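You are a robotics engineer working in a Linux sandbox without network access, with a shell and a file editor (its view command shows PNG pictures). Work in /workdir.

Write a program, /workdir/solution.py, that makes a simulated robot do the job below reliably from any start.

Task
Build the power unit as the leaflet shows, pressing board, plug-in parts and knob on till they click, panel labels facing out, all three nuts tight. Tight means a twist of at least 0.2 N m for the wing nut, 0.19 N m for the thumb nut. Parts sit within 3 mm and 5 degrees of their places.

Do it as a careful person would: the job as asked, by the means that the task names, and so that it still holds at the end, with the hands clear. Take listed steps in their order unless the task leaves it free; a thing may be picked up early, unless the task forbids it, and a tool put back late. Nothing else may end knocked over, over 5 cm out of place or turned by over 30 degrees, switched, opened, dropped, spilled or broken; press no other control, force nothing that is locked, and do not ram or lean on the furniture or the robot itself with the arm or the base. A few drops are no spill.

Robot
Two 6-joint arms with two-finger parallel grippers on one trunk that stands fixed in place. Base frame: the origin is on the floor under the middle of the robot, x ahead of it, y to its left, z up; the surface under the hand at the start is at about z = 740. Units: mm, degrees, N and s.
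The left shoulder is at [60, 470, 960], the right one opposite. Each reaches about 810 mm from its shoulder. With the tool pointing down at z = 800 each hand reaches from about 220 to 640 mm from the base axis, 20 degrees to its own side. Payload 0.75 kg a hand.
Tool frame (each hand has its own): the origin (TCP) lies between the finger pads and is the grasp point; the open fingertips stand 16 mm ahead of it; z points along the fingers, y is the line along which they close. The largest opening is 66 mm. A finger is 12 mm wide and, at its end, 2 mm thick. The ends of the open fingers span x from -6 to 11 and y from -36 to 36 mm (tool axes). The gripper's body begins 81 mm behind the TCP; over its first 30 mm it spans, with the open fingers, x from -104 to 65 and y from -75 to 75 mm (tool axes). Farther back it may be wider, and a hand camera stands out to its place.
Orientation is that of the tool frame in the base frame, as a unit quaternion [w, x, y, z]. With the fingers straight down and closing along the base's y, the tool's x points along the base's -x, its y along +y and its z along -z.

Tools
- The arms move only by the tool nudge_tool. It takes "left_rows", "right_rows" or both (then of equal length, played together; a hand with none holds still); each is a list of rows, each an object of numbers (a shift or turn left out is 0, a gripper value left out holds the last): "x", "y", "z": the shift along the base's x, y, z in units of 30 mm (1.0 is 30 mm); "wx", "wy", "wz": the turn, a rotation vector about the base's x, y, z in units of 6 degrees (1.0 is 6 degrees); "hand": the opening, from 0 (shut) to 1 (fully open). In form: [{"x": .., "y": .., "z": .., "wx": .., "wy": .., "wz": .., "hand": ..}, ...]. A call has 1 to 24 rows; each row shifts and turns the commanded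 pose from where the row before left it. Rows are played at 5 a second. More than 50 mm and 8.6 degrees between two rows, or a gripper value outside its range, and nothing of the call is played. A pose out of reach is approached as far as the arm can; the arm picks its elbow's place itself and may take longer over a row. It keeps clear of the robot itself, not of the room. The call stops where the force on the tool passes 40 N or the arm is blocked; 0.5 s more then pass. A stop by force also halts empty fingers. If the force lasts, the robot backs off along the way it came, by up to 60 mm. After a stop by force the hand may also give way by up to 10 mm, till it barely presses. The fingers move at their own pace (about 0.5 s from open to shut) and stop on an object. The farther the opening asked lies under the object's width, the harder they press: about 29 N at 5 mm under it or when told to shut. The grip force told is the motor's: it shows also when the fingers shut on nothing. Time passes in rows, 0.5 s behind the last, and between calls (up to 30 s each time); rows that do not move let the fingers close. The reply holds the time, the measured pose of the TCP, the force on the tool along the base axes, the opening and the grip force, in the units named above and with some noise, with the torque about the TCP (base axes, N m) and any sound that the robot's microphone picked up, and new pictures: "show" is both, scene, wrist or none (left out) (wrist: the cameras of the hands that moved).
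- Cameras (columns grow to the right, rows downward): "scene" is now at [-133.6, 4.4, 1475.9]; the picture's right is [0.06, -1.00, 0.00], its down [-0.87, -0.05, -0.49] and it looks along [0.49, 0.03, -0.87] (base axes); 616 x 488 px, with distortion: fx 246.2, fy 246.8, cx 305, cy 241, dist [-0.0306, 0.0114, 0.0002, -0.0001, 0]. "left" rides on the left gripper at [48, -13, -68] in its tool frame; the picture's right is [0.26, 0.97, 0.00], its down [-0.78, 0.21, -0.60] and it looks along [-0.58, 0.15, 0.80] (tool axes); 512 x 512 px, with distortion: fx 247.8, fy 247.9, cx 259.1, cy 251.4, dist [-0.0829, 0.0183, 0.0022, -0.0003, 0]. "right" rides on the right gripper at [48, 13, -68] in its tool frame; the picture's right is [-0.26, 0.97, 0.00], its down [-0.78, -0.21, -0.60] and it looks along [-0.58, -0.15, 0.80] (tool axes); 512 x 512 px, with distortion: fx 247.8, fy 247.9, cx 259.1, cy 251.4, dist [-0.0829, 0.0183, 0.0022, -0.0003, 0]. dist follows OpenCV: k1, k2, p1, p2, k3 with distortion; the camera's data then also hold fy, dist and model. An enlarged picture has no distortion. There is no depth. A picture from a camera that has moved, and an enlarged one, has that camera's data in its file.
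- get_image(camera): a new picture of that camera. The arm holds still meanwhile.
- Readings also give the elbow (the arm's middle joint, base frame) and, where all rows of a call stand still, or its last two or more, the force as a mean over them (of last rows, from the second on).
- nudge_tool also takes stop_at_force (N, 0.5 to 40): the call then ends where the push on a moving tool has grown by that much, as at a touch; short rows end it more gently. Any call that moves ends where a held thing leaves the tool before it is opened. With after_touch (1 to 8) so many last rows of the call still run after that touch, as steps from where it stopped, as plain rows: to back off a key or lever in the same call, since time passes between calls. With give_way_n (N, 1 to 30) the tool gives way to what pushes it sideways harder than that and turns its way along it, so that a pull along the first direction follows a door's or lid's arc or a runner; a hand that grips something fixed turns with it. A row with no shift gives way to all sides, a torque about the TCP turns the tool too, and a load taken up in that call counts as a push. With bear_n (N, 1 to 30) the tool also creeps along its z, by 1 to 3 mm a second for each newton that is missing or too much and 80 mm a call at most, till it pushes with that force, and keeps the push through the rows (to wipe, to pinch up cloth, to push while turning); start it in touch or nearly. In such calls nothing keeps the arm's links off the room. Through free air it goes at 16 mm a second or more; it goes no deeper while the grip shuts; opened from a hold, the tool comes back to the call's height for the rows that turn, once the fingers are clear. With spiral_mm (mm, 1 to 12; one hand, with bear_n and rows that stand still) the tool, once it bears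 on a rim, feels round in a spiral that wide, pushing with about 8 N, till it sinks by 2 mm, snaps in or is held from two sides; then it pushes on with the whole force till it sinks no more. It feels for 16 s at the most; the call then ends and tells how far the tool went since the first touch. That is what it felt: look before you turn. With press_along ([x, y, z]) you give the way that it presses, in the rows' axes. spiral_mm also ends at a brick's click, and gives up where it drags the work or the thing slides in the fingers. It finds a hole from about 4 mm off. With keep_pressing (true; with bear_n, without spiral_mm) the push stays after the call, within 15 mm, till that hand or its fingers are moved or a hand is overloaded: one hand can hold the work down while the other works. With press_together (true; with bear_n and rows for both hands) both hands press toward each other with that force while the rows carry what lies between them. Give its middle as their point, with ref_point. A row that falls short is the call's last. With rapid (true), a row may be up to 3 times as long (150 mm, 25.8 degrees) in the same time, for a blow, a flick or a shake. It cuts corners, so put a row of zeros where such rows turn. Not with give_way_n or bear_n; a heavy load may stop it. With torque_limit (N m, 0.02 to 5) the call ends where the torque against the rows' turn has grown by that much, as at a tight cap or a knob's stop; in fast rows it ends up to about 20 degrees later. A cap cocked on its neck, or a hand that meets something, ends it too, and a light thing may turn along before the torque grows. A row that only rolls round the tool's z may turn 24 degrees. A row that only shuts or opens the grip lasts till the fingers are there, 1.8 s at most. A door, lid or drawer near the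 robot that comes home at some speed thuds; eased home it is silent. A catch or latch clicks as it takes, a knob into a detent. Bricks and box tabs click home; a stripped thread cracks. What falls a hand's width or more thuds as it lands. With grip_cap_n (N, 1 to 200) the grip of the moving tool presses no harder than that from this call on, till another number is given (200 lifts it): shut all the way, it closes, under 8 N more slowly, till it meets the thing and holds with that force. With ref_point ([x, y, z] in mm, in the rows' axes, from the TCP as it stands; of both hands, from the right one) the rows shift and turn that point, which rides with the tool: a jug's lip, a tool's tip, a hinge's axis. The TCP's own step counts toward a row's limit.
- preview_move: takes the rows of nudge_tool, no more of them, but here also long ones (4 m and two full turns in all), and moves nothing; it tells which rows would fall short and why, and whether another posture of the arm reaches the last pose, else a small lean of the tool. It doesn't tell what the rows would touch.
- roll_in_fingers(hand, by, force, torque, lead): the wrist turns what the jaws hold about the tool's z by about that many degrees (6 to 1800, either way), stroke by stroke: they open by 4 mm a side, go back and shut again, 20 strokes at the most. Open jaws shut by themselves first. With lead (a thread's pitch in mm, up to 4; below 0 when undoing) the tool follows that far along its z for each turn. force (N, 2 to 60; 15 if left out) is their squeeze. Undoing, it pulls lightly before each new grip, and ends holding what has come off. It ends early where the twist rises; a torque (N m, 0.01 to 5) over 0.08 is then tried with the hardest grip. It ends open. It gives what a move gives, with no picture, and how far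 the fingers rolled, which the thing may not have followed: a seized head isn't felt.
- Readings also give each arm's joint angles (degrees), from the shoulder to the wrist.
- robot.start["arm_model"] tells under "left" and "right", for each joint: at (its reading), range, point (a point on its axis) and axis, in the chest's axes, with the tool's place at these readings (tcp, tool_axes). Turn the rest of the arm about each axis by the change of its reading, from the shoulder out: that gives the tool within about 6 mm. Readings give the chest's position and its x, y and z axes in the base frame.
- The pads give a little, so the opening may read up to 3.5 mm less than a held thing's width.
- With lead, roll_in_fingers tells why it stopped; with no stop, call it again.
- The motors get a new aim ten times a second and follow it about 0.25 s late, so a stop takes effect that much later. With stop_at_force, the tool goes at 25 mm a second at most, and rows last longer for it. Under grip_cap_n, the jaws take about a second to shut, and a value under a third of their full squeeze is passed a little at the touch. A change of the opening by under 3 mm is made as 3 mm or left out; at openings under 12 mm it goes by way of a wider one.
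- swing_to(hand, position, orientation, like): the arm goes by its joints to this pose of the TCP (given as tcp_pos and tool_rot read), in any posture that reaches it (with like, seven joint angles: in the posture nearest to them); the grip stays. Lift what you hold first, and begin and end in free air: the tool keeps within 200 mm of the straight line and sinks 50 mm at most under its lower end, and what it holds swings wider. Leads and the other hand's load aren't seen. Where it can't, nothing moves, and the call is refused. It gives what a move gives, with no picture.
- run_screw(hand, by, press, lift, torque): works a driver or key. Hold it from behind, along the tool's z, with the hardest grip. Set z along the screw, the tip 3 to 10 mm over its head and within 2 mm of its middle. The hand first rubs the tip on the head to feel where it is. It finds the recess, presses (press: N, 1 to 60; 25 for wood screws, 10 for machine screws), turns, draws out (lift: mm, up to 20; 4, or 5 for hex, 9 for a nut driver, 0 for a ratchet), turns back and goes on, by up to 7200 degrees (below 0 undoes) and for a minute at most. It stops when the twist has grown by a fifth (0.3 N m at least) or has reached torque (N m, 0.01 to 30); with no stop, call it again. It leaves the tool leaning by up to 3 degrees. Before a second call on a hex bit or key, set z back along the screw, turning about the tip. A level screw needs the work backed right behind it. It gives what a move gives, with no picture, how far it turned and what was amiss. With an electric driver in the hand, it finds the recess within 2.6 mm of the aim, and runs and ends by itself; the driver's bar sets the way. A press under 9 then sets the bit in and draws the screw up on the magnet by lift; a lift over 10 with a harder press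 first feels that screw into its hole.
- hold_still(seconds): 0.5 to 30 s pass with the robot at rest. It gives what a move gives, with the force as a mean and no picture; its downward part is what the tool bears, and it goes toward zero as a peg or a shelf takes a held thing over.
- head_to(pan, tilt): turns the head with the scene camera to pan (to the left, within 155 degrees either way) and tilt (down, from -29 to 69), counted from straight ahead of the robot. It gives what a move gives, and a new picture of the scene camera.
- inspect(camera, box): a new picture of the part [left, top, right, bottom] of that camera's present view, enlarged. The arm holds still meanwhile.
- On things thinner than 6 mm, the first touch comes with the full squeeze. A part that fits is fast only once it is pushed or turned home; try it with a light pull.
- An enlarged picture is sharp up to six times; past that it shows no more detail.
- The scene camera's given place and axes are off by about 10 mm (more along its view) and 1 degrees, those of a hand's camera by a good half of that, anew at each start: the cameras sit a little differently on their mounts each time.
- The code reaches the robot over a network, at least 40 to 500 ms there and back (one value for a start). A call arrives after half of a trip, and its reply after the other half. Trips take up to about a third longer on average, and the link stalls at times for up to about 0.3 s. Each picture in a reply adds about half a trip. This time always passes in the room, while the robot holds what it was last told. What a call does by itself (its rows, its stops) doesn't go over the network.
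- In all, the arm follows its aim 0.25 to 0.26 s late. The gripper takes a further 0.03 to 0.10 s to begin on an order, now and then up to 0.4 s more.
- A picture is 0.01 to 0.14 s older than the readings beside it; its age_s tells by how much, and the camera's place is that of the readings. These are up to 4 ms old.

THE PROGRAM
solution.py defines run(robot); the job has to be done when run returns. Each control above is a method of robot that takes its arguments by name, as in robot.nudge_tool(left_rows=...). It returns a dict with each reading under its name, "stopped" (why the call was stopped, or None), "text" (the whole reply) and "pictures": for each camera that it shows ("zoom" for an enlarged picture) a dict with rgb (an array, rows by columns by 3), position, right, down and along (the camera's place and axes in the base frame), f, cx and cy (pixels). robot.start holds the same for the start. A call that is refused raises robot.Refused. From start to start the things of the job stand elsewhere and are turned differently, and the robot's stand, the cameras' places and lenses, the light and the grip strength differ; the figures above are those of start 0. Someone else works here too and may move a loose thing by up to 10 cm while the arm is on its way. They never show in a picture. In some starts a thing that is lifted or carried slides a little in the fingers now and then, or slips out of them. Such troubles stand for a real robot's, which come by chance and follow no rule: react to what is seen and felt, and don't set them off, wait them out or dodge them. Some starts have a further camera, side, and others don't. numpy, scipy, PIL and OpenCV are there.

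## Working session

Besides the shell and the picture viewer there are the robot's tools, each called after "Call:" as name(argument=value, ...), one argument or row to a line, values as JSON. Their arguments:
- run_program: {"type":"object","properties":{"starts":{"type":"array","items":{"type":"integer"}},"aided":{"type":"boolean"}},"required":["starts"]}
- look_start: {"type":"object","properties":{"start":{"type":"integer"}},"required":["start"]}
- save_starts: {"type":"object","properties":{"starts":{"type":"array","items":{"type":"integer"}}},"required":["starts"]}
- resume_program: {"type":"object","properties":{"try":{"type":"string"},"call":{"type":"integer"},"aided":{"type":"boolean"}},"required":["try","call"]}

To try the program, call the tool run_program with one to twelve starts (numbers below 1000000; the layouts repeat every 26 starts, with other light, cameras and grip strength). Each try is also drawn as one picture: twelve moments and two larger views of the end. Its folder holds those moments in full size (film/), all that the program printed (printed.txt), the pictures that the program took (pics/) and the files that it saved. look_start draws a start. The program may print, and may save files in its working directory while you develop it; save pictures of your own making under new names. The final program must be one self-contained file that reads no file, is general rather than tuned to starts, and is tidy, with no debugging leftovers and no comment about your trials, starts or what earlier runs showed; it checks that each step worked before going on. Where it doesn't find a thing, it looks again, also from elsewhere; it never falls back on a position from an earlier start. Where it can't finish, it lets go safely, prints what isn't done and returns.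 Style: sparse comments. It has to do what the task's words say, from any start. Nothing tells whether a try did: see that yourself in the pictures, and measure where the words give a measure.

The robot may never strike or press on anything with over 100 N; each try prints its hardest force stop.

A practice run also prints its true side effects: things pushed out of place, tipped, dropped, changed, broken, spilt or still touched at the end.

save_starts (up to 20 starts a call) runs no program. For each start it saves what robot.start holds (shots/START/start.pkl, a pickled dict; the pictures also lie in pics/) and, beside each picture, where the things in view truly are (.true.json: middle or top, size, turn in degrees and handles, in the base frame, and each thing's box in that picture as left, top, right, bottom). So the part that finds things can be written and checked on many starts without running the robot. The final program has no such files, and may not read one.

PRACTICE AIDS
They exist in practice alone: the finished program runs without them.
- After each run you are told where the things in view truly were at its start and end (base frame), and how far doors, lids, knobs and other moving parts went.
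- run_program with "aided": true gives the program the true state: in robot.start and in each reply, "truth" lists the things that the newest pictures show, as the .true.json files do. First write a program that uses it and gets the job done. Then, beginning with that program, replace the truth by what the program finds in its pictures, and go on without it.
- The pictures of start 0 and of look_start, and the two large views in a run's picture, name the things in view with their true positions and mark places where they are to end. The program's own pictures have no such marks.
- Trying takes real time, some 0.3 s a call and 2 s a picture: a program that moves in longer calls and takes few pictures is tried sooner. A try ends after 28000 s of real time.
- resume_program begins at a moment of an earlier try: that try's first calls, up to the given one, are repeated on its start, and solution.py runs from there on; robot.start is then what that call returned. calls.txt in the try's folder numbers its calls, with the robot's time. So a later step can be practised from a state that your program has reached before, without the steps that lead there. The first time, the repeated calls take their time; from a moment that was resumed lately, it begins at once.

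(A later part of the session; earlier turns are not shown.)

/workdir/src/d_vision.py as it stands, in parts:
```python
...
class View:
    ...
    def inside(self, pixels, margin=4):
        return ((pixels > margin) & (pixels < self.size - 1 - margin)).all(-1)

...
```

```bash
cd /workdir && sed -n 1,280p src/k_world.py
```

```text
# ---------------------------------------------------------------- what is where

LOOKOUTS = {
    "left": [(-55, 5, 95, 0, 85, -65), (-25, 15, 85, -5, 100, -15), (-30, 20, 85, 10, 55, -35),
             (-60, 50, 45, 20, 100, -120), (-5, 5, 120, -60, 45, -100), (20, 10, 90, -5, 60, -145),
             (30, -5, 95, 0, 65, -140), (10, 20, 100, -10, 90, 5), (15, 15, 80, 5, 105, 25),
             (10, -5, 120, 30, 60, 85), (5, 15, 90, 25, 75, 115), (-30, 10, 110, 45, 55, 130),
             (-50, 0, 125, 50, 35, 60), (-55, 45, 50, 25, 80, 90)],
    "right": [(25, 20, 80, 10, 95, 40), (55, 5, 90, 10, 70, 135), (35, 10, 115, 40, 50, 115),
              (-15, 5, 115, 50, 55, 65), (45, 20, 70, -15, 105, -90), (55, 45, 55, -30, 75, -75),
              (50, 20, 95, -40, 40, -90), (50, 35, 60, -30, 70, -150), (45, 5, 115, -35, 60, -160),
              (30, 15, 80, -15, 65, -155), (25, 10, 90, -35, 65, -150)]}
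STOCK = {"rack": [("front panel", shift(0, -20, 4)), ("rear panel", shift(0, 20, 4))],
         "fuse holder": [("fuse", shift(0, -18, 8)), ("fuse", shift(0, 18, 8))]}
LANDMARKS = ["lid", "board", "chassis", "seat"]
SUNDRIES = ["rack", "fuse holder", "transformer", "relay", "capacitor", "capacitor", "terminal block", "knob",
            "choke", "thumb nut", "thumb nut", "disc", "fan", "heat sink", "wing nut"]
GIVE = [(1, 0.3, 0.7, 1, 2, 1), (4, 0.4, 5, 1.5, 8, 1.5), (5, 1.5, 5, 8, 12, 8)]
SWINGS = [(0, a, 0) for a in (0, -6, 6, -15, 15, -30, 30)]
SKEWS = [(0, a, 0) for a in (-60, -45, 45, 60)] + [(x, 0, z) for x, z in product((0, -12, 12), repeat=2)]
PANEL_LEANS = np.outer((1, -1), (20, 45, 68, 112)).ravel() * DEG
STUDS = [shift(-126, 0, 70), shift(126, 0, 70)]
UNIT_OUTLINE = np.vstack([np.linspace((*a, 0), (*b, 0), 24) for corners in (rect(268, 164), rect(64, 28, 70, -96))
                          for a, b in zip(corners, np.roll(corners, 1, 0))])


def joined(bodies):
    return Shape([s.at(T) for shape, T in bodies for s in shape.solids])


def level(T):
    return shift(*T[:2, 3], BENCH) @ rz(heading(T[:, 0]))


def swung(tool, pose, swings):
    """Where a held thing would be, had it turned about the pads by each of these rotation vectors."""
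    return [tool @ about(PAD, turn(np.multiply(swing, DEG))) @ pose for swing in swings]


def grip_prior(tool, pose, give, roll=0.0):
    """Information matrix of a held thing that gives by these mm and degrees at the pads, and rolls about its z."""
    T, lever = tool @ pose, np.eye(6)
    lever[:3, 3:] = skew(apply(tool, PAD) - T[:3, 3])
    motions = np.c_[lever @ np.kron(np.eye(2), tool[:3, :3]) * give * np.repeat((1, DEG), 3),
                    np.r_[0, 0, 0, roll * DEG * T[:3, 2]]]
    return np.linalg.inv(motions @ motions.T)


def fit_any_way(views, kind, pose, others):
    """The fit of a part near this pose that may lie on any side, or lean on something."""
    shape, best = kind.shape, Fit(pose)
    for spins in (None, *(Rotation.random(160, random_state=k) for k in range(2)), Rotation.create_group("O")):
        if spins is None:
            tilt, starts = 1.5, [T @ twin for T in kind.lookalikes(pose, True) for twin in kind.twins[:2]]
        else:
            tilt, starts = 12, [best.pose @ about(shape.middle, turn(spin)) for spin in spins.as_rotvec()]
        prior = spread(6, 1 + tilt / 2, tilt, 15)
        rough = sorted((fit(views, shape, T, prior, others, catch=5, count=120) for T in starts), key=lambda f: -f.score)
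        for T in [best.pose, *[f.pose @ twin for f in rough[:8] for twin in kind.twins]]:
            f = rated(views, shape, fit(views, shape, T, prior, others, count=400), others)
            best = f if f.score > best.score + tilt / 1000 else best
        if best.score > 0.66:
            break
    return best


def right_way_up(views, thing, pose, others):
    """Of the poses with this outline, the one that the markings speak for, else the one that took the least tumbling."""
    ways = (thing.kind.flips[:, None] @ thing.kind.twins).reshape(-1, 4, 4)
    votes = sum(evidence(view, thing.shape, fit(view, thing.shape, pose, spread(2, 2, 2, 2), others).pose @ ways, others)
                for view in views)
    return pose @ ways[np.argmax(votes - [3 * norm(offset(thing.pose, T)[3:]) for T in pose @ ways])]


def fit_leaning(views, shape, T, others):
    """The fit of a large part near this pose that may lie aslant on something."""
    middle = apply(T, shape.middle)
    views = sorted(views, key=lambda view: -view.scale(middle) * view.inside(view.project(middle), 1))[:6]
    for catch in (25, 15, 6):
        f = fit(views, shape, T, spread(15, 10, 10, 8), others, catch=catch, count=250)
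        T = f.pose
    return rated(views, shape, f, others)


class World:
    """What is where, as far as the hand cameras have shown it."""

    def __init__(self, arms):
        self.arms, self.things, self.leaflet, self.free = arms, [], None, None

    def named(self, name):
        return next(thing for thing in self.things if thing.name == name)

    def nearest_arm(self, point):
        return min(self.arms, key=lambda arm: norm(arm.shoulder[:3, 3] - point))

    def other_arm(self, arm):
        return self.arms[1 - self.arms.index(arm)]

    def bodies(self, *without):
        return [(thing.shape, thing.pose) for thing in self.things if thing not in without]

    def relief(self, *without):
        room = [(ROBOT, shift(0, 0, BENCH))] + ([] if self.leaflet is None else [(LEAFLET_STAIRS, self.leaflet)])
        return Relief(room + self.bodies(*without))

    def look_around(self, change=0):
        views = []
        for arm in self.arms:
            for k, q in enumerate(LOOKOUTS[arm.side]):
                arm.swing(np.add(q, change) * DEG, (66, 66, 45, 66, 20)[k % 5])
                views.append(arm.picture())
            arm.swing(PARK)
        return views

    def finder(self, views, *without):
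        finder = Finder(views)
        if self.leaflet is not None:
            finder.explain(SHAPES["leaflet"], self.leaflet, wholly=True)
        for body in self.bodies(*without):
            finder.explain(*body)
        return finder

    def learn(self, views):
        """Finds the arms' errors."""
        for arm in self.arms:
            own = [view for view in views if view.arm is arm]
            find_mount(arm, own)
            arm.bench_tint = find_bench_tint([arm.locate(view) for view in own])
        matches = match_features(views)
        calibrate(self.arms, views, matches, (8, 6, 4, 3, 2, 1, 0.5, 0.3, 0.2, 0.15, 0.15))
        self.leaflet, self.things = find_leaflet(views, matches), []
        self.recognise(views, LANDMARKS)
        sightings = [sightings_of(views, thing.shape, thing.pose, self.bodies(thing)) for thing in self.things]
        calibrate(self.arms, views, matches, (0.2, 0.15, 0.15, 0.15), sightings)
        self.leaflet, self.things = find_leaflet(views, matches), []

    def recognise(self, views, names, least=0.5):
        """Adds the named things that the views show, and returns the names of the others."""
        finder, missing = self.finder(views), []
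        top, open_top = finder.bench()
        for name in names:
            stock = STOCK.get(name, [])
            shape = joined([(SHAPES[part], T) for part, T in [(name, np.eye(4)), *stock]])
            covered = finder.covered()
            area = grown(top, -2) & ~grown(covered, 2) if name == "wing nut" else grown(top, 1) & ~covered
            if shape.radius < 50:
                bulky = grown(grown(~grown(open_top | covered, 1) & ~(finder.bare & grown(open_top, 4)), -9), 13)
                area &= ~bulky | (finder.CELLS[..., 0] < 550)
            fits = finder.find(shape, KINDS[name].lying, area & within_reach(finder.CELLS, 740))
            note(name[:5] + " " + "/".join("%.0f" % (100 * f.score) for f in fits[:2]))  #D
            if fits and fits[0].score > least:
                finder.explain(shape, fits[0].pose)
                self.things += [Thing(name, fits[0].pose), *[Thing(part, fits[0].pose @ T) for part, T in stock]]
            else:
                missing.append(name)
            for view in views:
                view.blurred = {}
        self.free = top & (finder.bare | grown(finder.covered(), 5))
        return missing

    def survey(self):
        for arm in reversed(self.arms):
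            arm.swing(PARK)
        views = []
        for change, least in ((0, 0.5), ((6, -3, 0, 0, 0, 15), 0.43), ((-6, -3, 0, 0, 0, -10), 0.35)):
            views = views[::2] + self.look_around(change)
            self.learn(views)
            missing = self.recognise(views, LANDMARKS + SUNDRIES, least)
            if not missing:
                return
        raise Trouble("not found: " + ", ".join(missing))

    def make_way(self, arm):
        """Parks the other arm."""
        for other in self.arms:
            if other is not arm and not other.parked:
                other.travel(other.kin.tool(PARK), self.relief())

    def face(self, point, distance, direction, arms):
        """Takes a camera to where it has the point in free view, from about that direction."""
        relief, options = self.relief(), []
        turns = np.array([rz(yaw * DEG) @ ry(lean * DEG) @ DOWN for yaw in range(0, 360, 15) for lean in range(-30, 30, 10)])
        for arm, far in product(arms, (1, 1.4, 2)):
            tools = shift(point) @ turns @ shift(-apply(arm.kin.eye, far * distance * unit(np.array([0, -0.25, 1]))))
            cost = (arm.kin.strain(tools) + 4 * (1 - unit((tools @ arm.kin.eye)[:, :3, 3] - point) @ unit(direction))
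                    + 0.6 * far + 0.1 * abs(arm.kin.rough_joints(tools) - arm.q).max(1))
            cost[relief.pinch(tools, OPENING) > -25] = np.inf
            options.append((cost.min(), arm, tools[cost.argmin()]))
        cost, arm, T = min(options, key=lambda option: option[0])
        if not np.isfinite(cost):
            raise Trouble("no camera gets there")
        self.make_way(arm)
        arm.travel(T, relief, OPENING)
        return arm

    def directions(self, point, count):
        """Directions to look from, the first from the nearest shoulder."""
        first = heading(self.nearest_arm(point).shoulder[:3, 3] - point)
        return [np.array([np.cos(a), np.sin(a), 1.3]) for a in first + np.array([0, 100, -100, 180, 50, -50])[:count] * DEG]

    def sides(self, thing):
        """The same for a thing; a standing panel is looked at from its label first."""
        if thing.kind.lying:
            return self.directions(thing.middle, 5)
        label = thing.pose[:3, 1] * (1 if "rear" in thing.name else -1)
        return [label + 1.3 * UP, 1.3 * UP - label]

    def sight(self, arm, thing, prior, search, *seats):
        """Looks closely at a thing; True, and its pose is renewed, if it is about where it should be."""
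        view, others = arm.close_view(apply(thing.pose, thing.shape.corners), search + 5), self.bodies(thing)
        f = best_of(fit(view, thing.shape, T, prior, others, reach) for T in (thing.pose, *seats) for reach in (search, 0))
        unsure = f.score < (0.45 if seats else 0.6) or not thing.told
        if thing.shape.radius < 50 and (unsure or thing.fallen and not self.at_its_place(thing)):
            tries = [fit(view, thing.shape, T, prior, others, 5, count=200) for T in thing.kind.lookalikes(f.pose)]
            for rough in sorted(tries, key=lambda f: -f.score)[:3]:
                other = fit(view, thing.shape, rough.pose, prior, others)
                if other.score > f.score + (0.04 if unsure else 0.1):
                    f = other
            f.pose = min(f.pose @ thing.kind.twins, key=lambda T: norm(offset(thing.pose, T)[3:]))
            if norm(offset(thing.pose, f.pose)[3:]) > 25 * DEG:
                thing.votes[:] = 0
        for seat in seats:
            seated = fit(view, thing.shape, seat, spread(0.3, 0.2, 0.2, 0.4), others, catch=1.5)
            f = seated if seated.score > f.score - 0.06 else f
        colours = agreement([view], thing.shape, f.pose, others)
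        log("sight", thing.name, f.score, colours, f.count, offset(thing.pose, f.pose) * U)  #D
        snap(view, [(thing.shape, f.pose)], others, thing.name)  #D
        if f.score < 0.42 or f.score * colours < (0.04 if f.score > 0.52 and f.count > 250 else 0.2):
            return False
        thing.pose = f.pose
        if not thing.told:
            thing.vote(evidence(view, thing.shape, f.pose @ thing.kind.twins, others) if thing.kind.lying
                       else label_evidence(view, thing, others))
            log("votes", thing.votes)  #D
        return True

    def tell_apart(self, thing):
        """Looks at a thing from several sides, till it is clear which way round it is."""
        for direction in self.sides(thing):
            if thing.told:
                break
            arm = self.face(thing.middle, 140 + thing.shape.radius, direction, self.arms)
            if not self.sight(arm, thing, thing.kind.prior, 10):
                return False
        thing.votes[0] = max(thing.votes[0], DECISIVE)
        return True

    def second_view(self, load):
        """The other hand's picture of a held panel, which is turned to face it meanwhile."""
        arm, relief = load.arm, self.relief(load.thing)
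        other, back = self.other_arm(arm), raised(arm.tool, 20)
        arm.slide(back)
        tools = np.array([about(apply(back, PAD), rz(yaw * DEG)) @ back for yaw in range(-90, 91, 15)])
        facing = abs(tools[:, :3, 1] @ unit((other.shoulder - back)[:3, 3]))
        effort = np.minimum(arm.kin.strain(tools), 3) + 0.3 * abs(arm.kin.rough_joints(tools) - arm.q).max(1)
        arm.travel(tools[np.argmax(facing - effort)], relief, None, load.hull)
        other.watch(arm.tool[:3, 3])
        view = other.close_view(apply(arm.tool, np.vstack([apply(load.pose, load.thing.shape.corners), (0, 0, -75)])), 25)
        shown = inv(arm.tool) @ view.pose
        arm.travel(back, relief, None, load.hull)
        view.pose, view.hand, view.shades = arm.tool @ shown, [], np.ones(4)
        return view

    def sight_panel(self, load):
        """Renews a panel's place in the fingers. Its own hand's camera sees little more than its edge."""
        arm, shape, view = load.arm, load.thing.shape, self.second_view(load)
        tool, fingers = arm.tool, joined(finger_bodies(np.eye(4), arm.width))
        loose = grip_prior(tool, load.pose, (6, 6, 6, 1, 8, 1))
        panel = best_of(fit(view, shape, T, loose, (), 28, 4, 300) for T in swung(tool, load.pose, SWINGS))
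        panel = best_of(fit(view, shape, panel.pose @ shift(x, 0, 0), loose) for x in (0, -8.5, 8.5))
        gripped, flat = apply(inv(load.pose), PAD) * (1, 0, 1), grip_prior(tool, np.eye(4), (3, 0.3, 3, 0.4, 0.4, 0.4))
        pads = apply(panel.pose, gripped + list(product(range(-8, 9, 4), [0], range(-8, 13, 4))))
        hands = [fit(view, fingers, shift(pad - apply(tool, PAD)) @ tool, flat, [(shape, panel.pose)], 0, 2.5) for pad in pads]
        hand = max(hands, key=lambda f: f.score - 0.008 * norm(apply(inv(panel.pose) @ f.pose, PAD) - gripped))
        snap(view, [(shape, panel.pose), (fingers, hand.pose)], [], "panel")  #D
        load.seen = min(panel.score, hand.score) > 0.35
        if load.seen:
```

```bash
cd /workdir && rm -rf bak/src_ctx18 && cp -r src bak/src_ctx18 && python3 dev/lint.py build && wc -l solution.py && grep -n "#D\|log(\|snap(\|note(\|checkpoint\|open(\|pickle\|import " solution.py | head -20; grep -c "#" solution.py; python3 -c "import ast;ast.parse(open('solution.py').read())"; df -h /workdir | tail -1
```

```text
attr? {'CELLS', 'as_rotvec', 'CORNER', 'SPREAD', 'setter', 'from_matrix', 'from_rotvec', 'askew', 'create_group'}
name? set() unused set()
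2886 lines; long: 0
2886 solution.py
2:import copy
3:import os
4:from collections import namedtuple
5:from contextlib import suppress
6:from itertools import combinations, compress, cycle, islice, product
10:import cv2
11:import numpy as np
12:from scipy.spatial import ConvexHull, KDTree
13:from scipy.spatial.transform import Rotation
776:        self.note(robot.start)
785:    def note(self, reply):
834:            self.note(self.robot.nudge_tool(**{self.side + "_rows": rows[i:i + 24]}, **options))
1141:    shade = np.log(np.maximum(look[:, :1] + 0.1, 0.16) / (LOOKS[:, 0] + 0.1))
1236:    tones = np.where(finger_mask(view), side * np.log(view.rgb.mean(2) + 8), HIDDEN)
14
/dev/vda        252G   34G   48G  42% /
```

Call:
run_program(
  starts=[447,448,449,450,451,452,453,454,455,456,457,458],
)

```text
start 447: the program ran to its end; ended at 3147 s after 2199 calls; force stops 0; side effects: none; picture: runs/064_start447/film.png
truly, at the start (base frame, mm): unit chassis middle [592.0, 146.0, 781.0], turned 99.0 degrees; white transformer seat middle [365.0, 280.0, 747.0], turned -98.0 degrees; ring transformer middle [417.0, 108.0, 755.0], turned -58.0 degrees; clamp disc middle [508.0, -133.0, 744.0], turned 85.0 degrees; case fan middle [383.0, -162.0, 765.0], turned -42.0 degrees; white front panel middle [590.0, 455.0, 775.0], turned -90.0 degrees; black rear panel middle [630.0, 455.0, 775.0], turned -90.0 degrees; unit lid middle [440.0, 475.0, 753.0], turned 88.0 degrees; main board middle [631.0, -111.0, 752.0], turned -83.0 degrees; blue capacitor middle [390.0, -280.0, 752.0], turned 151.0 degrees; blue capacitor middle [437.0, -334.0, 752.0], turned -165.0 degrees; yellow choke middle [473.0, -41.0, 751.0], turned -140.0 degrees; red relay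 middle [362.0, 29.0, 751.0], turned -75.0 degrees; black heat sink middle [691.0, -235.0, 756.0], turned -164.0 degrees; white fuse middle [376.0, -75.0, 755.0], turned -90.0 degrees; white fuse middle [412.0, -75.0, 755.0], turned -90.0 degrees
truly, at the end (base frame, mm): unit chassis middle [427.0, 185.0, 781.0], turned 94.0 degrees; white front panel middle [488.0, 188.0, 777.0], turned 94.0 degrees; unit lid middle [414.0, 183.0, 821.0], turned 94.0 degrees; main board middle [410.0, 224.0, 764.0], turned 94.0 degrees; thumb nut middle [405.0, 309.0, 817.0], turned 156.0 degrees; orange knob middle [458.0, 256.0, 822.0], turned 36.0 degrees; green terminal plug middle [506.0, 260.0, 758.0], turned 94.0 degrees

start 448: the program ran to its end; ended at 2799 s after 1912 calls; force stops 0; side effects: none; picture: runs/064_start448/film.png
truly, at the start (base frame, mm): unit chassis middle [430.0, 217.0, 781.0], turned -87.0 degrees; white transformer seat middle [262.0, 315.0, 747.0], turned -96.0 degrees; ring transformer middle [260.0, 193.0, 755.0], turned -24.0 degrees; clamp disc middle [251.0, 54.0, 744.0], turned 158.0 degrees; case fan middle [474.0, -262.0, 765.0], turned -120.0 degrees; white front panel middle [490.0, 505.0, 775.0], turned -90.0 degrees; black rear panel middle [530.0, 505.0, 775.0], turned -90.0 degrees; unit lid middle [324.0, 518.0, 753.0], turned 78.0 degrees; main board middle [667.0, -115.0, 752.0], turned -125.0 degrees; blue capacitor middle [584.0, 140.0, 752.0], turned -42.0 degrees; blue capacitor middle [232.0, -268.0, 752.0], turned 34.0 degrees; yellow choke middle [465.0, -47.0, 751.0], turned -101.0 degrees; red relay middle [554.0, -301.0, 751.0], turned 89.0 degrees; black heat sink middle [602.0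, 61.0, 756.0], turned 83.0 degrees; white fuse middle [276.0, -25.0, 755.0], turned -90.0 degrees; white fuse middle [312.0, -25.0, 755.0], turned -90.0 degrees
truly, at the end (base frame, mm): unit chassis middle [427.0, 218.0, 781.0], turned -87.0 degrees; case fan middle [397.0, 296.0, 771.0], turned -87.0 degrees; white front panel middle [367.0, 214.0, 777.0], turned -87.0 degrees; unit lid middle [442.0, 218.0, 821.0], turned -86.0 degrees; main board middle [444.0, 179.0, 764.0], turned -86.0 degrees; thumb nut middle [434.0, 345.0, 817.0], turned -39.0 degrees; thumb nut middle [449.0, 93.0, 817.0], turned 83.0 degrees; orange knob middle [398.0, 145.0, 822.0], turned 82.0 degrees; green terminal plug middle [348.0, 143.0, 758.0], turned -86.0 degrees

start 449: the program ran to its end; ended at 2938 s after 1814 calls; force stops 0; side effects: none; picture: runs/064_start449/film.png
truly, at the start (base frame, mm): unit chassis middle [438.0, 223.0, 781.0], turned -87.0 degrees; white transformer seat middle [249.0, 164.0, 747.0], turned -131.0 degrees; ring transformer middle [593.0, 172.0, 755.0], turned -14.0 degrees; clamp disc middle [375.0, -117.0, 744.0], turned -115.0 degrees; case fan middle [601.0, -194.0, 765.0], turned 45.0 degrees; white front panel middle [490.0, 505.0, 775.0], turned -90.0 degrees; black rear panel middle [530.0, 505.0, 775.0], turned -90.0 degrees; unit lid middle [332.0, 577.0, 753.0], turned -88.0 degrees; main board middle [552.0, -21.0, 752.0], turned 95.0 degrees; blue capacitor middle [259.0, 96.0, 752.0], turned -2.0 degrees; blue capacitor middle [273.0, 240.0, 752.0], turned 16.0 degrees; yellow choke middle [373.0, 12.0, 751.0], turned 78.0 degrees; red relay middle [285.0, -115.0, 751.0], turned 20.0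 degrees; black heat sink middle [404.0, -294.0, 756.0], turned 12.0 degrees; white fuse middle [276.0, -25.0, 755.0], turned -90.0 degrees; white fuse middle [312.0, -25.0, 755.0], turned -90.0 degrees
truly, at the end (base frame, mm): unit chassis middle [437.0, 224.0, 781.0], turned -87.0 degrees; white transformer seat middle [480.0, 307.0, 753.0], turned -29.0 degrees; ring transformer middle [481.0, 307.0, 764.0], turned 146.0 degrees; clamp disc middle [481.0, 306.0, 783.0], turned -79.0 degrees; case fan middle [407.0, 303.0, 771.0], turned -87.0 degrees; white front panel middle [376.0, 222.0, 777.0], turned -87.0 degrees; black rear panel middle [526.0, 228.0, 777.0], turned -87.0 degrees; unit lid middle [451.0, 224.0, 821.0], turned -87.0 degrees; main board middle [453.0, 185.0, 764.0], turned -87.0 degrees; blue capacitor middle [490.0, 237.0, 776.0], turned -87.0 degrees; blue capacitor middle [452.0, 235.0, 776.0], turned -87.0 degrees; yellow choke middle [412.0, 231.0, 765.0], turned -87.0 degrees; red relay middle [411.0, 189.0, 770.0], turned -87.0 degrees; black heat sink middle [495.0, 153.0, 770.0], turned -87.0 degrees; white fuse middle [447.0, 142.0, 766.0], turned -87.0 degrees; thumb nut middle [444.0, 351.0, 817.0], turned 79.0 degrees

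start 450: the program ran to its end; ended at 2644 s after 1753 calls; force stops 0; side effects: none; picture: runs/064_start450/film.png
truly, at the start (base frame, mm): unit chassis middle [441.0, 311.0, 781.0], turned -87.0 degrees; white transformer seat middle [274.0, 412.0, 747.0], turned -23.0 degrees; ring transformer middle [256.0, 318.0, 755.0], turned -91.0 degrees; clamp disc middle [256.0, 212.0, 744.0], turned -78.0 degrees; case fan middle [455.0, -231.0, 765.0], turned -39.0 degrees; white front panel middle [490.0, 605.0, 775.0], turned -90.0 degrees; black rear panel middle [530.0, 605.0, 775.0], turned -90.0 degrees; unit lid middle [368.0, 636.0, 753.0], turned -96.0 degrees; main board middle [544.0, 71.0, 752.0], turned -83.0 degrees; blue capacitor middle [589.0, 294.0, 752.0], turned -141.0 degrees; blue capacitor middle [387.0, 48.0, 752.0], turned -7.0 degrees; yellow choke middle [582.0, -65.0, 751.0], turned 65.0 degrees; red relay middle [286.0, -169.0, 751.0], turned 116.0 degrees; black heat sink middle [649.0, -62.0, 756.0], turned 53.0 degrees; white fuse middle [276.0, 75.0, 755.0], turned -90.0 degrees; white fuse middle [312.0, 75.0, 755.0], turned -90.0 degrees
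truly, at the end (base frame, mm): unit chassis middle [439.0, 312.0, 781.0], turned -86.0 degrees; ring transformer middle [483.0, 395.0, 764.0], turned -117.0 degrees; white front panel middle [379.0, 309.0, 777.0], turned -86.0 degrees; black rear panel middle [528.0, 319.0, 777.0], turned -86.0 degrees; unit lid middle [454.0, 314.0, 821.0], turned -86.0 degrees; main board middle [456.0, 273.0, 764.0], turned -86.0 degrees; thumb nut middle [461.0, 187.0, 817.0], turned 176.0 degrees; thumb nut middle [445.0, 439.0, 817.0], turned -130.0 degrees; orange knob middle [410.0, 241.0, 822.0], turned -11.0 degrees; green terminal plug middle [360.0, 237.0, 758.0], turned -87.0 degrees

start 451: the program ran to its end; ended at 2426 s after 1920 calls; force stops 0; side effects: none; picture: runs/064_start451/film.png
truly, at the start (base frame, mm): unit chassis middle [496.0, 50.0, 781.0], turned -90.0 degrees; white transformer seat middle [318.0, 218.0, 747.0], turned 15.0 degrees; ring transformer middle [335.0, 76.0, 755.0], turned -90.0 degrees; clamp disc middle [354.0, 1.0, 744.0], turned -142.0 degrees; case fan middle [591.0, -356.0, 765.0], turned 67.0 degrees; white front panel middle [540.0, 355.0, 775.0], turned -90.0 degrees; black rear panel middle [580.0, 355.0, 775.0], turned -90.0 degrees; unit lid middle [377.0, 469.0, 753.0], turned 99.0 degrees; main board middle [587.0, -203.0, 752.0], turned -92.0 degrees; blue capacitor middle [501.0, -333.0, 752.0], turned 150.0 degrees; blue capacitor middle [463.0, -403.0, 752.0], turned -163.0 degrees; yellow choke middle [655.0, -58.0, 751.0], turned -50.0 degrees; red relay middle [291.0, -238.0, 751.0], turned -99.0 degrees; black heat sink middle [750.0, -315.0, 756.0], turned 137.0 degrees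; white fuse middle [326.0, -175.0, 755.0], turned -90.0 degrees; white fuse middle [362.0, -175.0, 755.0], turned -90.0 degrees
truly, at the end (base frame, mm): unit chassis middle [412.0, 180.0, 781.0], turned -76.0 degrees; black rear panel middle [498.0, 202.0, 777.0], turned -76.0 degrees; unit lid middle [426.0, 183.0, 821.0], turned -76.0 degrees; thumb nut middle [456.0, 61.0, 817.0], turned -56.0 degrees

start 452: the program ran to its end; ended at 2614 s after 2055 calls; force stops 0; side effects: none; picture: runs/064_start452/film.png
truly, at the start (base frame, mm): unit chassis middle [443.0, 122.0, 781.0], turned -90.0 degrees; white transformer seat middle [277.0, 231.0, 747.0], turned 6.0 degrees; ring transformer middle [267.0, 122.0, 755.0], turned 108.0 degrees; clamp disc middle [295.0, 39.0, 744.0], turned -174.0 degrees; case fan middle [328.0, -214.0, 765.0], turned -7.0 degrees; white front panel middle [490.0, 405.0, 775.0], turned -90.0 degrees; black rear panel middle [530.0, 405.0, 775.0], turned -90.0 degrees; unit lid middle [335.0, 429.0, 753.0], turned -77.0 degrees; main board middle [477.0, -140.0, 752.0], turned -92.0 degrees; blue capacitor middle [299.0, -43.0, 752.0], turned -16.0 degrees; blue capacitor middle [597.0, -43.0, 752.0], turned 21.0 degrees; yellow choke middle [278.0, -304.0, 751.0], turned 66.0 degrees; red relay middle [536.0, -321.0, 751.0], turned -102.0 degrees; black heat sink middle [609.0, -257.0, 756.0], turned -92.0 degrees; white fuse middle [276.0, -125.0, 755.0], turned -90.0 degrees; white fuse middle [312.0, -125.0, 755.0], turned -90.0 degrees
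truly, at the end (base frame, mm): unit chassis middle [335.0, 73.0, 781.0], turned -64.0 degrees; ring transformer middle [343.0, 165.0, 764.0], turned 109.0 degrees; white front panel middle [281.0, 47.0, 777.0], turned -64.0 degrees; black rear panel middle [415.0, 113.0, 777.0], turned -64.0 degrees; unit lid middle [349.0, 80.0, 821.0], turned -64.0 degrees; main board middle [366.0, 43.0, 764.0], turned -64.0 degrees; thumb nut middle [292.0, 192.0, 817.0], turned 29.0 degrees; thumb nut middle [404.0, -34.0, 817.0], turned -149.0 degrees; orange knob middle [337.0, -4.0, 822.0], turned -33.0 degrees; green terminal plug middle [291.0, -27.0, 758.0], turned -64.0 degrees

start 453: the program ran to its end; ended at 2374 s after 1814 calls; force stops 0; side effects: none; picture: runs/064_start453/film.png
truly, at the start (base frame, mm): unit chassis middle [531.0, 207.0, 781.0], turned -89.0 degrees; white transformer seat middle [318.0, 391.0, 747.0], turned -90.0 degrees; ring transformer middle [373.0, 263.0, 755.0], turned -85.0 degrees; clamp disc middle [366.0, 153.0, 744.0], turned -71.0 degrees; case fan middle [574.0, -235.0, 765.0], turned -1.0 degrees; white front panel middle [540.0, 555.0, 775.0], turned -90.0 degrees; black rear panel middle [580.0, 555.0, 775.0], turned -90.0 degrees; unit lid middle [356.0, 594.0, 753.0], turned -90.0 degrees; main board middle [434.0, -177.0, 752.0], turned -177.0 degrees; blue capacitor middle [300.0, -140.0, 752.0], turned 76.0 degrees; blue capacitor middle [642.0, -227.0, 752.0], turned -90.0 degrees; yellow choke middle [426.0, 10.0, 751.0], turned 152.0 degrees; red relay middle [310.0, -64.0, 751.0], turned 73.0 degrees; black heat sink middle [612.0, -122.0, 756.0], turned -93.0 degrees; white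 fuse middle [326.0, 25.0, 755.0], turned -90.0 degrees; white fuse middle [362.0, 25.0, 755.0], turned -90.0 degrees
truly, at the end (base frame, mm): unit chassis middle [480.0, 272.0, 781.0], turned -85.0 degrees; white front panel middle [419.0, 266.0, 777.0], turned -85.0 degrees; unit lid middle [493.0, 273.0, 821.0], turned -85.0 degrees; main board middle [497.0, 234.0, 764.0], turned -85.0 degrees; thumb nut middle [483.0, 399.0, 817.0], turned 51.0 degrees; thumb nut middle [505.0, 148.0, 817.0], turned 159.0 degrees; orange knob middle [451.0, 200.0, 822.0], turned -133.0 degrees; green terminal plug middle [402.0, 195.0, 758.0], turned -85.0 degrees

start 454: the program ran to its end; ended at 2908 s after 1861 calls; force stops 0; side effects: none; picture: runs/064_start454/film.png
truly, at the start (base frame, mm): unit chassis middle [469.0, 244.0, 781.0], turned -178.0 degrees; white transformer seat middle [265.0, 328.0, 747.0], turned -109.0 degrees; ring transformer middle [268.0, 228.0, 755.0], turned 41.0 degrees; clamp disc middle [251.0, 143.0, 744.0], turned -89.0 degrees; case fan middle [296.0, -119.0, 765.0], turned -66.0 degrees; white front panel middle [490.0, 505.0, 775.0], turned -90.0 degrees; black rear panel middle [530.0, 505.0, 775.0], turned -90.0 degrees; unit lid middle [363.0, 556.0, 753.0], turned -92.0 degrees; main board middle [509.0, -22.0, 752.0], turned -89.0 degrees; blue capacitor middle [389.0, -99.0, 752.0], turned 177.0 degrees; blue capacitor middle [612.0, -233.0, 752.0], turned 154.0 degrees; yellow choke middle [525.0, -261.0, 751.0], turned 102.0 degrees; red relay middle [640.0, -137.0, 751.0], turned 148.0 degrees; black heat sink middle [515.0, -186.0, 756.0], turned 112.0 degrees; white fuse middle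 [276.0, -25.0, 755.0], turned -90.0 degrees; white fuse middle [312.0, -25.0, 755.0], turned -90.0 degrees
truly, at the end (base frame, mm): unit chassis middle [457.0, 253.0, 781.0], turned -173.0 degrees; unit lid middle [460.0, 238.0, 821.0], turned -173.0 degrees; thumb nut middle [334.0, 224.0, 817.0], turned 176.0 degrees; thumb nut middle [584.0, 255.0, 817.0], turned -6.0 degrees; orange knob middle [385.0, 278.0, 822.0], turned -101.0 degrees; green terminal plug middle [378.0, 328.0, 758.0], turned -172.0 degrees

start 455: the program ran to its end; ended at 2879 s after 2178 calls; force stops 0; side effects: none; picture: runs/064_start455/film.png
truly, at the start (base frame, mm): unit chassis middle [562.0, 141.0, 781.0], turned -96.0 degrees; white transformer seat middle [369.0, 273.0, 747.0], turned -96.0 degrees; ring transformer middle [381.0, 171.0, 755.0], turned -111.0 degrees; clamp disc middle [395.0, 65.0, 744.0], turned -84.0 degrees; case fan middle [451.0, -237.0, 765.0], turned 143.0 degrees; white front panel middle [590.0, 455.0, 775.0], turned -90.0 degrees; black rear panel middle [630.0, 455.0, 775.0], turned -90.0 degrees; unit lid middle [446.0, 471.0, 753.0], turned -77.0 degrees; main board middle [640.0, -93.0, 752.0], turned -92.0 degrees; blue capacitor middle [524.0, -197.0, 752.0], turned 62.0 degrees; blue capacitor middle [483.0, -330.0, 752.0], turned 10.0 degrees; yellow choke middle [382.0, -178.0, 751.0], turned 122.0 degrees; red relay middle [357.0, -299.0, 751.0], turned 42.0 degrees; black heat sink middle [679.0, -244.0, 756.0], turned -149.0 degrees; white fuse middle [376.0, -75.0, 755.0], turned -90.0 degrees; white fuse middle [412.0, -75.0, 755.0], turned -90.0 degrees
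truly, at the end (base frame, mm): unit chassis middle [402.0, 173.0, 781.0], turned -84.0 degrees; white front panel middle [341.0, 166.0, 777.0], turned -84.0 degrees; unit lid middle [416.0, 175.0, 821.0], turned -84.0 degrees; thumb nut middle [402.0, 300.0, 817.0], turned -35.0 degrees; thumb nut middle [429.0, 50.0, 817.0], turned 20.0 degrees; orange knob middle [376.0, 101.0, 822.0], turned 81.0 degrees; green terminal plug middle [326.0, 95.0, 758.0], turned -84.0 degrees

start 456: the program ran to its end; ended at 3117 s after 1849 calls; force stops 0; side effects: none; picture: runs/064_start456/film.png
truly, at the start (base frame, mm): unit chassis middle [460.0, 299.0, 781.0], turned -74.0 degrees; white transformer seat middle [275.0, 427.0, 747.0], turned -82.0 degrees; ring transformer middle [262.0, 334.0, 755.0], turned -83.0 degrees; clamp disc middle [290.0, 252.0, 744.0], turned -93.0 degrees; case fan middle [336.0, -176.0, 765.0], turned -152.0 degrees; white front panel middle [490.0, 605.0, 775.0], turned -90.0 degrees; black rear panel middle [530.0, 605.0, 775.0], turned -90.0 degrees; unit lid middle [342.0, 685.0, 753.0], turned -82.0 degrees; main board middle [571.0, 29.0, 752.0], turned -99.0 degrees; blue capacitor middle [333.0, -81.0, 752.0], turned -27.0 degrees; blue capacitor middle [395.0, -157.0, 752.0], turned 63.0 degrees; yellow choke middle [416.0, 50.0, 751.0], turned 131.0 degrees; red relay middle [443.0, -243.0, 751.0], turned 133.0 degrees; black heat sink middle [229.0, 85.0, 756.0], turned -75.0 degrees; white fuse middle [276.0, 75.0, 755.0], turned -90.0 degrees; white fuse middle [312.0, 75.0, 755.0], turned -90.0 degrees
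truly, at the end (base frame, mm): unit chassis middle [457.0, 299.0, 781.0], turned -74.0 degrees; black rear panel middle [543.0, 324.0, 777.0], turned -74.0 degrees; unit lid middle [471.0, 302.0, 821.0], turned -74.0 degrees; thumb nut middle [436.0, 424.0, 817.0], turned 168.0 degrees; thumb nut middle [506.0, 182.0, 817.0], turned -149.0 degrees; orange knob middle [444.0, 221.0, 822.0], turned -135.0 degrees

start 457: the program ran to its end; ended at 2626 s after 1800 calls; force stops 0; side effects: none; picture: runs/064_start457/film.png
truly, at the start (base frame, mm): unit chassis middle [486.0, 202.0, 781.0], turned -81.0 degrees; white transformer seat middle [269.0, 342.0, 747.0], turned -75.0 degrees; ring transformer middle [282.0, 230.0, 755.0], turned -98.0 degrees; clamp disc middle [253.0, 147.0, 744.0], turned 144.0 degrees; case fan middle [457.0, -166.0, 765.0], turned 76.0 degrees; white front panel middle [490.0, 505.0, 775.0], turned -90.0 degrees; black rear panel middle [530.0, 505.0, 775.0], turned -90.0 degrees; unit lid middle [358.0, 537.0, 753.0], turned 95.0 degrees; main board middle [598.0, -86.0, 752.0], turned 57.0 degrees; blue capacitor middle [389.0, -144.0, 752.0], turned 129.0 degrees; blue capacitor middle [287.0, -208.0, 752.0], turned 7.0 degrees; yellow choke middle [318.0, -344.0, 751.0], turned -73.0 degrees; red relay middle [349.0, -205.0, 751.0], turned 13.0 degrees; black heat sink middle [356.0, -275.0, 756.0], turned 96.0 degrees; white fuse middle [276.0, -25.0, 755.0], turned -90.0 degrees; white fuse middle [312.0, -25.0, 755.0], turned -90.0 degrees
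truly, at the end (base frame, mm): unit chassis middle [409.0, 222.0, 781.0], turned -49.0 degrees; white front panel middle [364.0, 181.0, 777.0], turned -49.0 degrees; unit lid middle [418.0, 232.0, 821.0], turned -49.0 degrees; thumb nut middle [336.0, 326.0, 817.0], turned 104.0 degrees; thumb nut middle [502.0, 137.0, 817.0], turned -19.0 degrees; orange knob middle [428.0, 148.0, 822.0], turned -138.0 degrees; green terminal plug middle [392.0, 114.0, 758.0], turned -48.0 degrees

start 458: the program ran to its end; ended at 3164 s after 2015 calls; force stops 0; side effects: none; picture: runs/064_start458/film.png
truly, at the start (base frame, mm): unit chassis middle [496.0, 100.0, 781.0], turned -90.0 degrees; white transformer seat middle [334.0, 218.0, 747.0], turned -103.0 degrees; ring transformer middle [315.0, 113.0, 755.0], turned -97.0 degrees; clamp disc middle [344.0, 42.0, 744.0], turned -87.0 degrees; case fan middle [549.0, -405.0, 765.0], turned 7.0 degrees; white front panel middle [540.0, 405.0, 775.0], turned -90.0 degrees; black rear panel middle [580.0, 405.0, 775.0], turned -90.0 degrees; unit lid middle [410.0, 435.0, 753.0], turned -103.0 degrees; main board middle [565.0, -145.0, 752.0], turned -90.0 degrees; blue capacitor middle [360.0, -209.0, 752.0], turned -9.0 degrees; blue capacitor middle [301.0, -23.0, 752.0], turned -48.0 degrees; yellow choke middle [412.0, -273.0, 751.0], turned 88.0 degrees; red relay middle [423.0, -112.0, 751.0], turned -40.0 degrees; black heat sink middle [659.0, -306.0, 756.0], turned 110.0 degrees; white fuse middle [326.0, -125.0, 755.0], turned -90.0 degrees; white fuse middle [362.0, -125.0, 755.0], turned -90.0 degrees
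truly, at the end (base frame, mm): unit chassis middle [360.0, 116.0, 781.0], turned -90.0 degrees; white front panel middle [300.0, 118.0, 777.0], turned -90.0 degrees; unit lid middle [375.0, 116.0, 821.0], turned -90.0 degrees; thumb nut middle [374.0, -10.0, 817.0], turned -108.0 degrees; thumb nut middle [375.0, 242.0, 817.0], turned -87.0 degrees; orange knob middle [326.0, 46.0, 822.0], turned -165.0 degrees; green terminal plug middle [276.0, 47.0, 758.0], turned -91.0 degrees
```

```bash
cd /workdir; cmp solution.py <(cat src/*.py | grep -v '#D$') && echo same_as_src; for d in runs/064_start*; do echo "$d printed: [$(cat $d/printed.txt)] pics $(ls $d/pics | wc -l)"; done; ls runs/064_start447 runs/064_start447/film; head -5 runs/064_start447/calls.txt; tail -3 runs/064_start447/calls.txt; cat dev/ends.py; cat dev/ps.py
```

```text
same_as_src
runs/064_start447 printed: [] pics 704
runs/064_start448 printed: [] pics 634
runs/064_start449 printed: [] pics 578
runs/064_start450 printed: [] pics 574
runs/064_start451 printed: [] pics 598
runs/064_start452 printed: [] pics 632
runs/064_start453 printed: [] pics 568
runs/064_start454 printed: [] pics 592
runs/064_start455 printed: [] pics 684
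runs/064_start456 printed: [] pics 596
runs/064_start457 printed: [] pics 584
runs/064_start458 printed: [] pics 632
runs/064_start447:
calls.txt
film
film.png
pics
printed.txt
solution.py

runs/064_start447/film:
00_0s.png
01_68s.png
02_148s.png
03_298s.png
04_576s.png
05_792s.png
06_1088s.png
07_1342s.png
08_1832s.png
09_2500s.png
10_2773s.png
11_3147s.png
1 2.6 s nudge_tool
2 5.5 s nudge_tool
3 8.0 s nudge_tool
4 8.2 s get_image
5 10.1 s nudge_tool
2197 3140.0 s nudge_tool
2198 3141.5 s nudge_tool
2199 3147.1 s nudge_tool
import sys,glob,cv2,numpy as np,os
ims=[]
for d in sorted(glob.glob(f'/workdir/runs/{sys.argv[1]}_*')):
    fs=sorted(glob.glob(d+'/pics/*_left.png')+glob.glob(d+'/pics/*_right.png'),key=lambda f:int(os.path.basename(f).split('_')[0]))
    im=cv2.resize(cv2.imread(fs[-1]),(330,330),interpolation=cv2.INTER_AREA)
    z=sorted(glob.glob(d+'/pics/*_zoom.png'),key=lambda f:int(os.path.basename(f).split('_')[0]))[-1]
    im[-120:,-120:]=cv2.resize(cv2.imread(z),(120,120),interpolation=cv2.INTER_AREA)
    cv2.putText(im,d.split('start')[-1],(3,324),0,.6,(0,255,255),2);ims.append(im)
while len(ims)%4: ims.append(np.zeros_like(ims[0]))
cv2.imwrite('/workdir/pics/c1.png',np.vstack([np.hstack(ims[i:i+4]) for i in range(0,len(ims),4)]))
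import sys,glob,cv2,numpy as np,os
size=int(sys.argv[1]);run=sys.argv[2];a,b=map(int,sys.argv[3].split('-'));cols=int(sys.argv[4]) if len(sys.argv)>4 else 5
fs=sorted(glob.glob(f'/workdir/runs/{run}/pics/*.png'),key=lambda f:int(os.path.basename(f).split('_')[0]))
fs=[f for f in fs if a<=int(os.path.basename(f).split('_')[0])<=b]
ims=[]
for f in fs:
    im=cv2.imread(f);s=size/max(im.shape[:2]);im=cv2.resize(im,None,fx=s,fy=s,interpolation=cv2.INTER_AREA)
    c=np.zeros((size,size,3),np.uint8);c[:im.shape[0],:im.shape[1]]=im[:size,:size];cv2.putText(c,os.path.basename(f)[:-4],(3,14),0,.5,(0,255,255),1);ims.append(c)
while len(ims)%cols: ims.append(np.zeros_like(ims[0]))
cv2.imwrite('/workdir/pics/c1.png',np.vstack([np.hstack(ims[i:i+cols]) for i in range(0,len(ims),cols)]))
```

```bash
cd /workdir && python3 dev/ends.py 064 && python3 -c "
from PIL import Image
print(Image.open('pics/c1.png').size)"
```

```text
(1320, 990)
```

View /workdir/pics/c1.png

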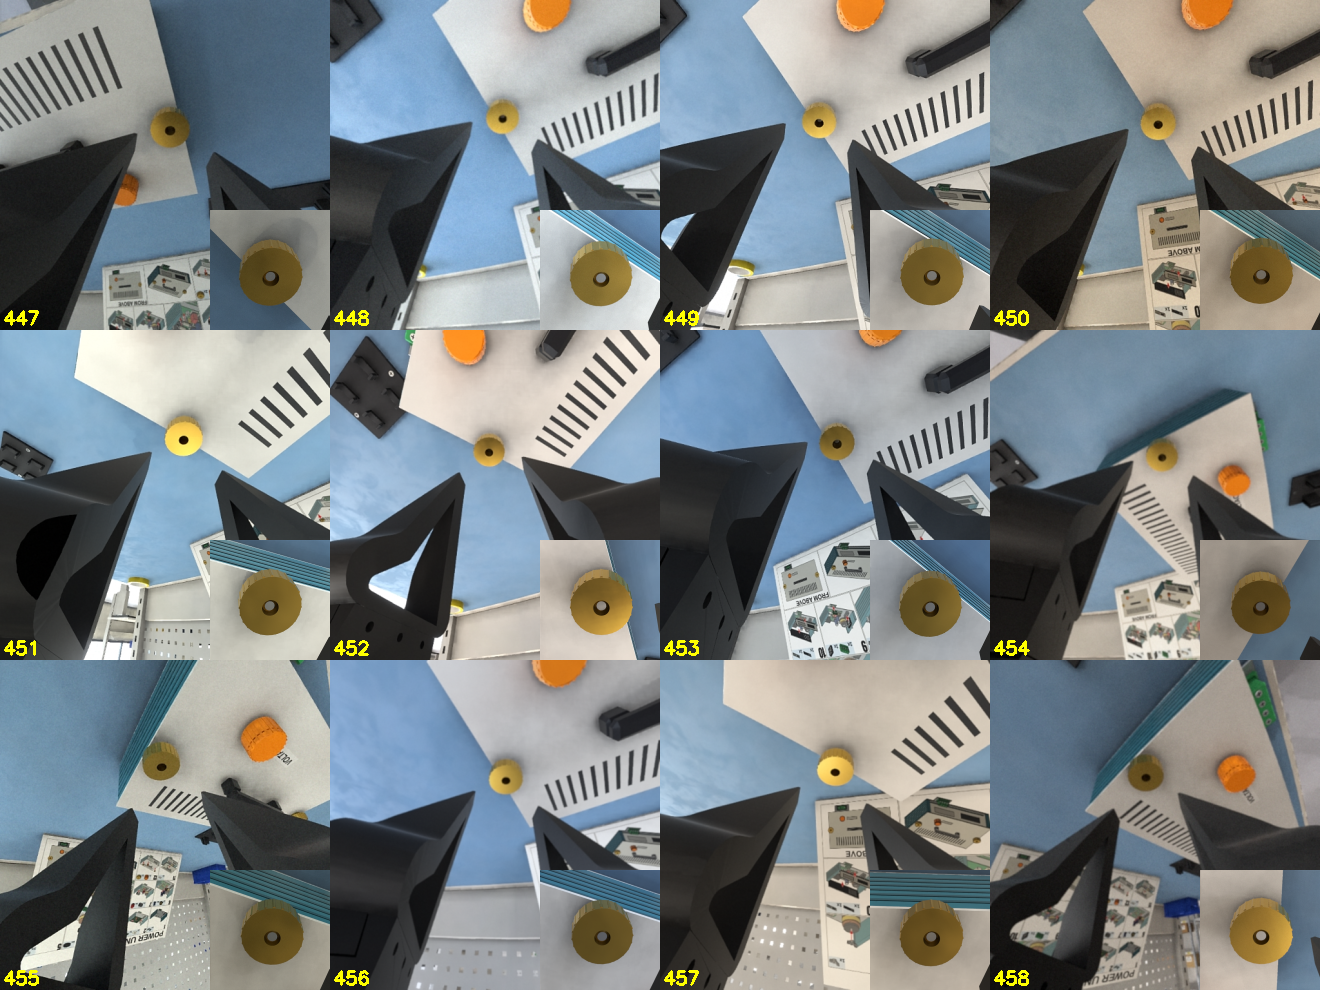

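View /workdir/runs/064_start451/film.png

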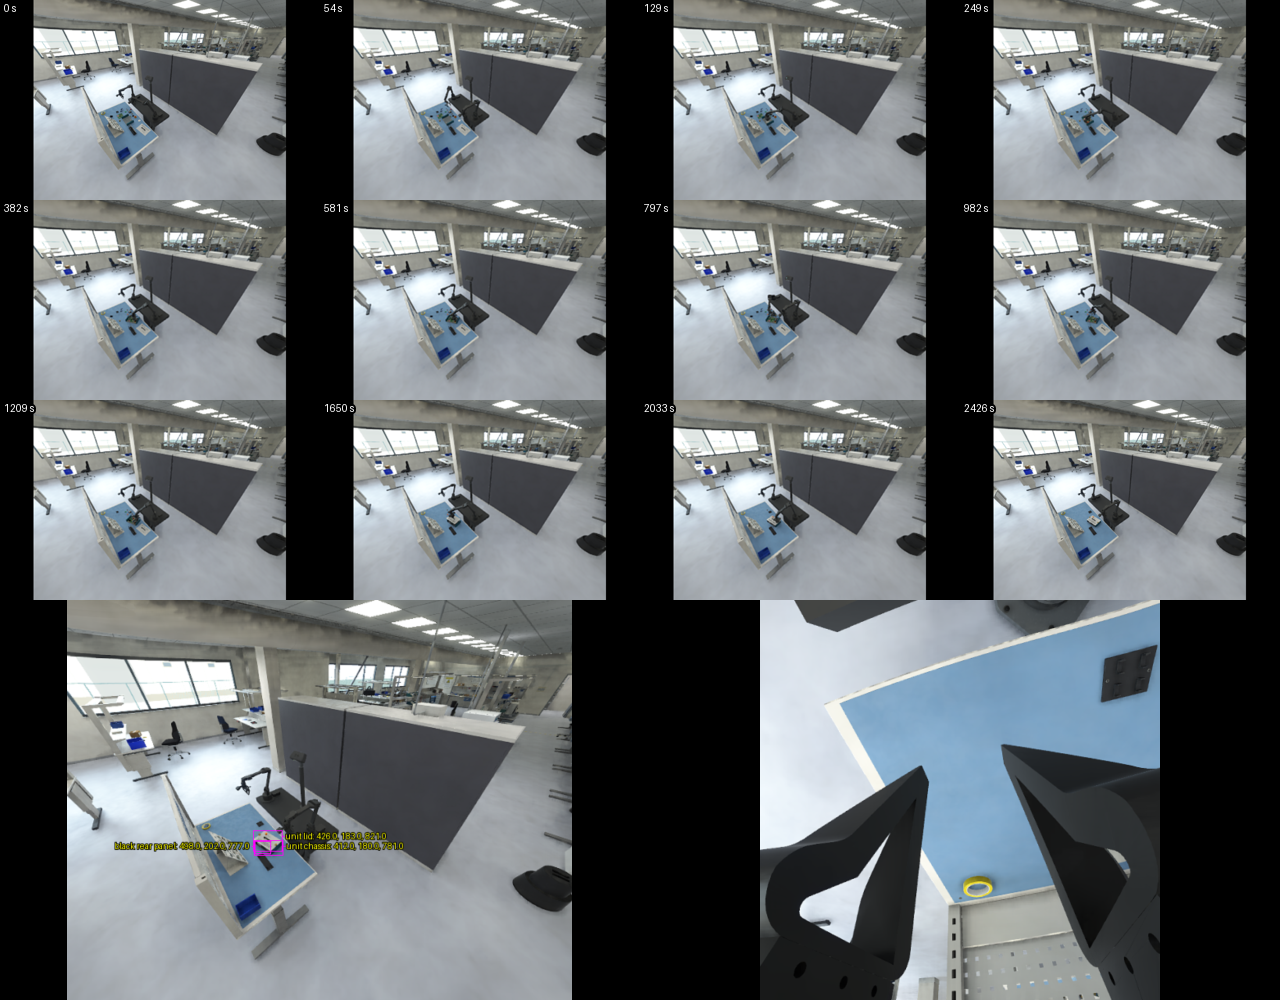

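```bash
cd /workdir && cat > dev/inside.py <<'E'
import sys,glob,cv2,numpy as np,os
S=int(sys.argv[2]);runs=sorted(glob.glob(f'/workdir/runs/{sys.argv[1]}_*'))[int(sys.argv[3]):int(sys.argv[4])]
rows=[]
for d in runs:
    fs=sorted(glob.glob(d+'/pics/*_zoom.png'),key=lambda f:int(os.path.basename(f).split('_')[0]))
    got=[]
    for f in fs[::-1]:
        im=cv2.imread(f);h=cv2.cvtColor(im,cv2.COLOR_BGR2HSV)
        red=(((h[...,0]<5)|(h[...,0]>172))&(h[...,1]>140)&(h[...,2]>60)).mean()
        green=((h[...,0]>55)&(h[...,0]<85)&(h[...,1]>90)).mean()
        if red>.0015 and green>.012: got.append(f)
        if len(got)==int(sys.argv[5]): break
    for f in got[::-1]:
        im=cv2.imread(f);s=S/max(im.shape[:2]);im=cv2.resize(im,None,fx=s,fy=s,interpolation=cv2.INTER_AREA)
        c=np.zeros((S,S,3),np.uint8);c[:im.shape[0],:im.shape[1]]=im[:S,:S]
        cv2.putText(c,d[-3:]+' '+os.path.basename(f)[:-9],(3,16),0,.6,(0,255,255),2);rows.append(c)
n=int(sys.argv[6])
while len(rows)%n: rows.append(np.zeros_like(rows[0]))
cv2.imwrite('/workdir/pics/inside.png',np.vstack([np.hstack(rows[i:i+n]) for i in range(0,len(rows),n)]))
E
python3 dev/inside.py 064 440 0 12 1 4
```

```text
(no output)
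```

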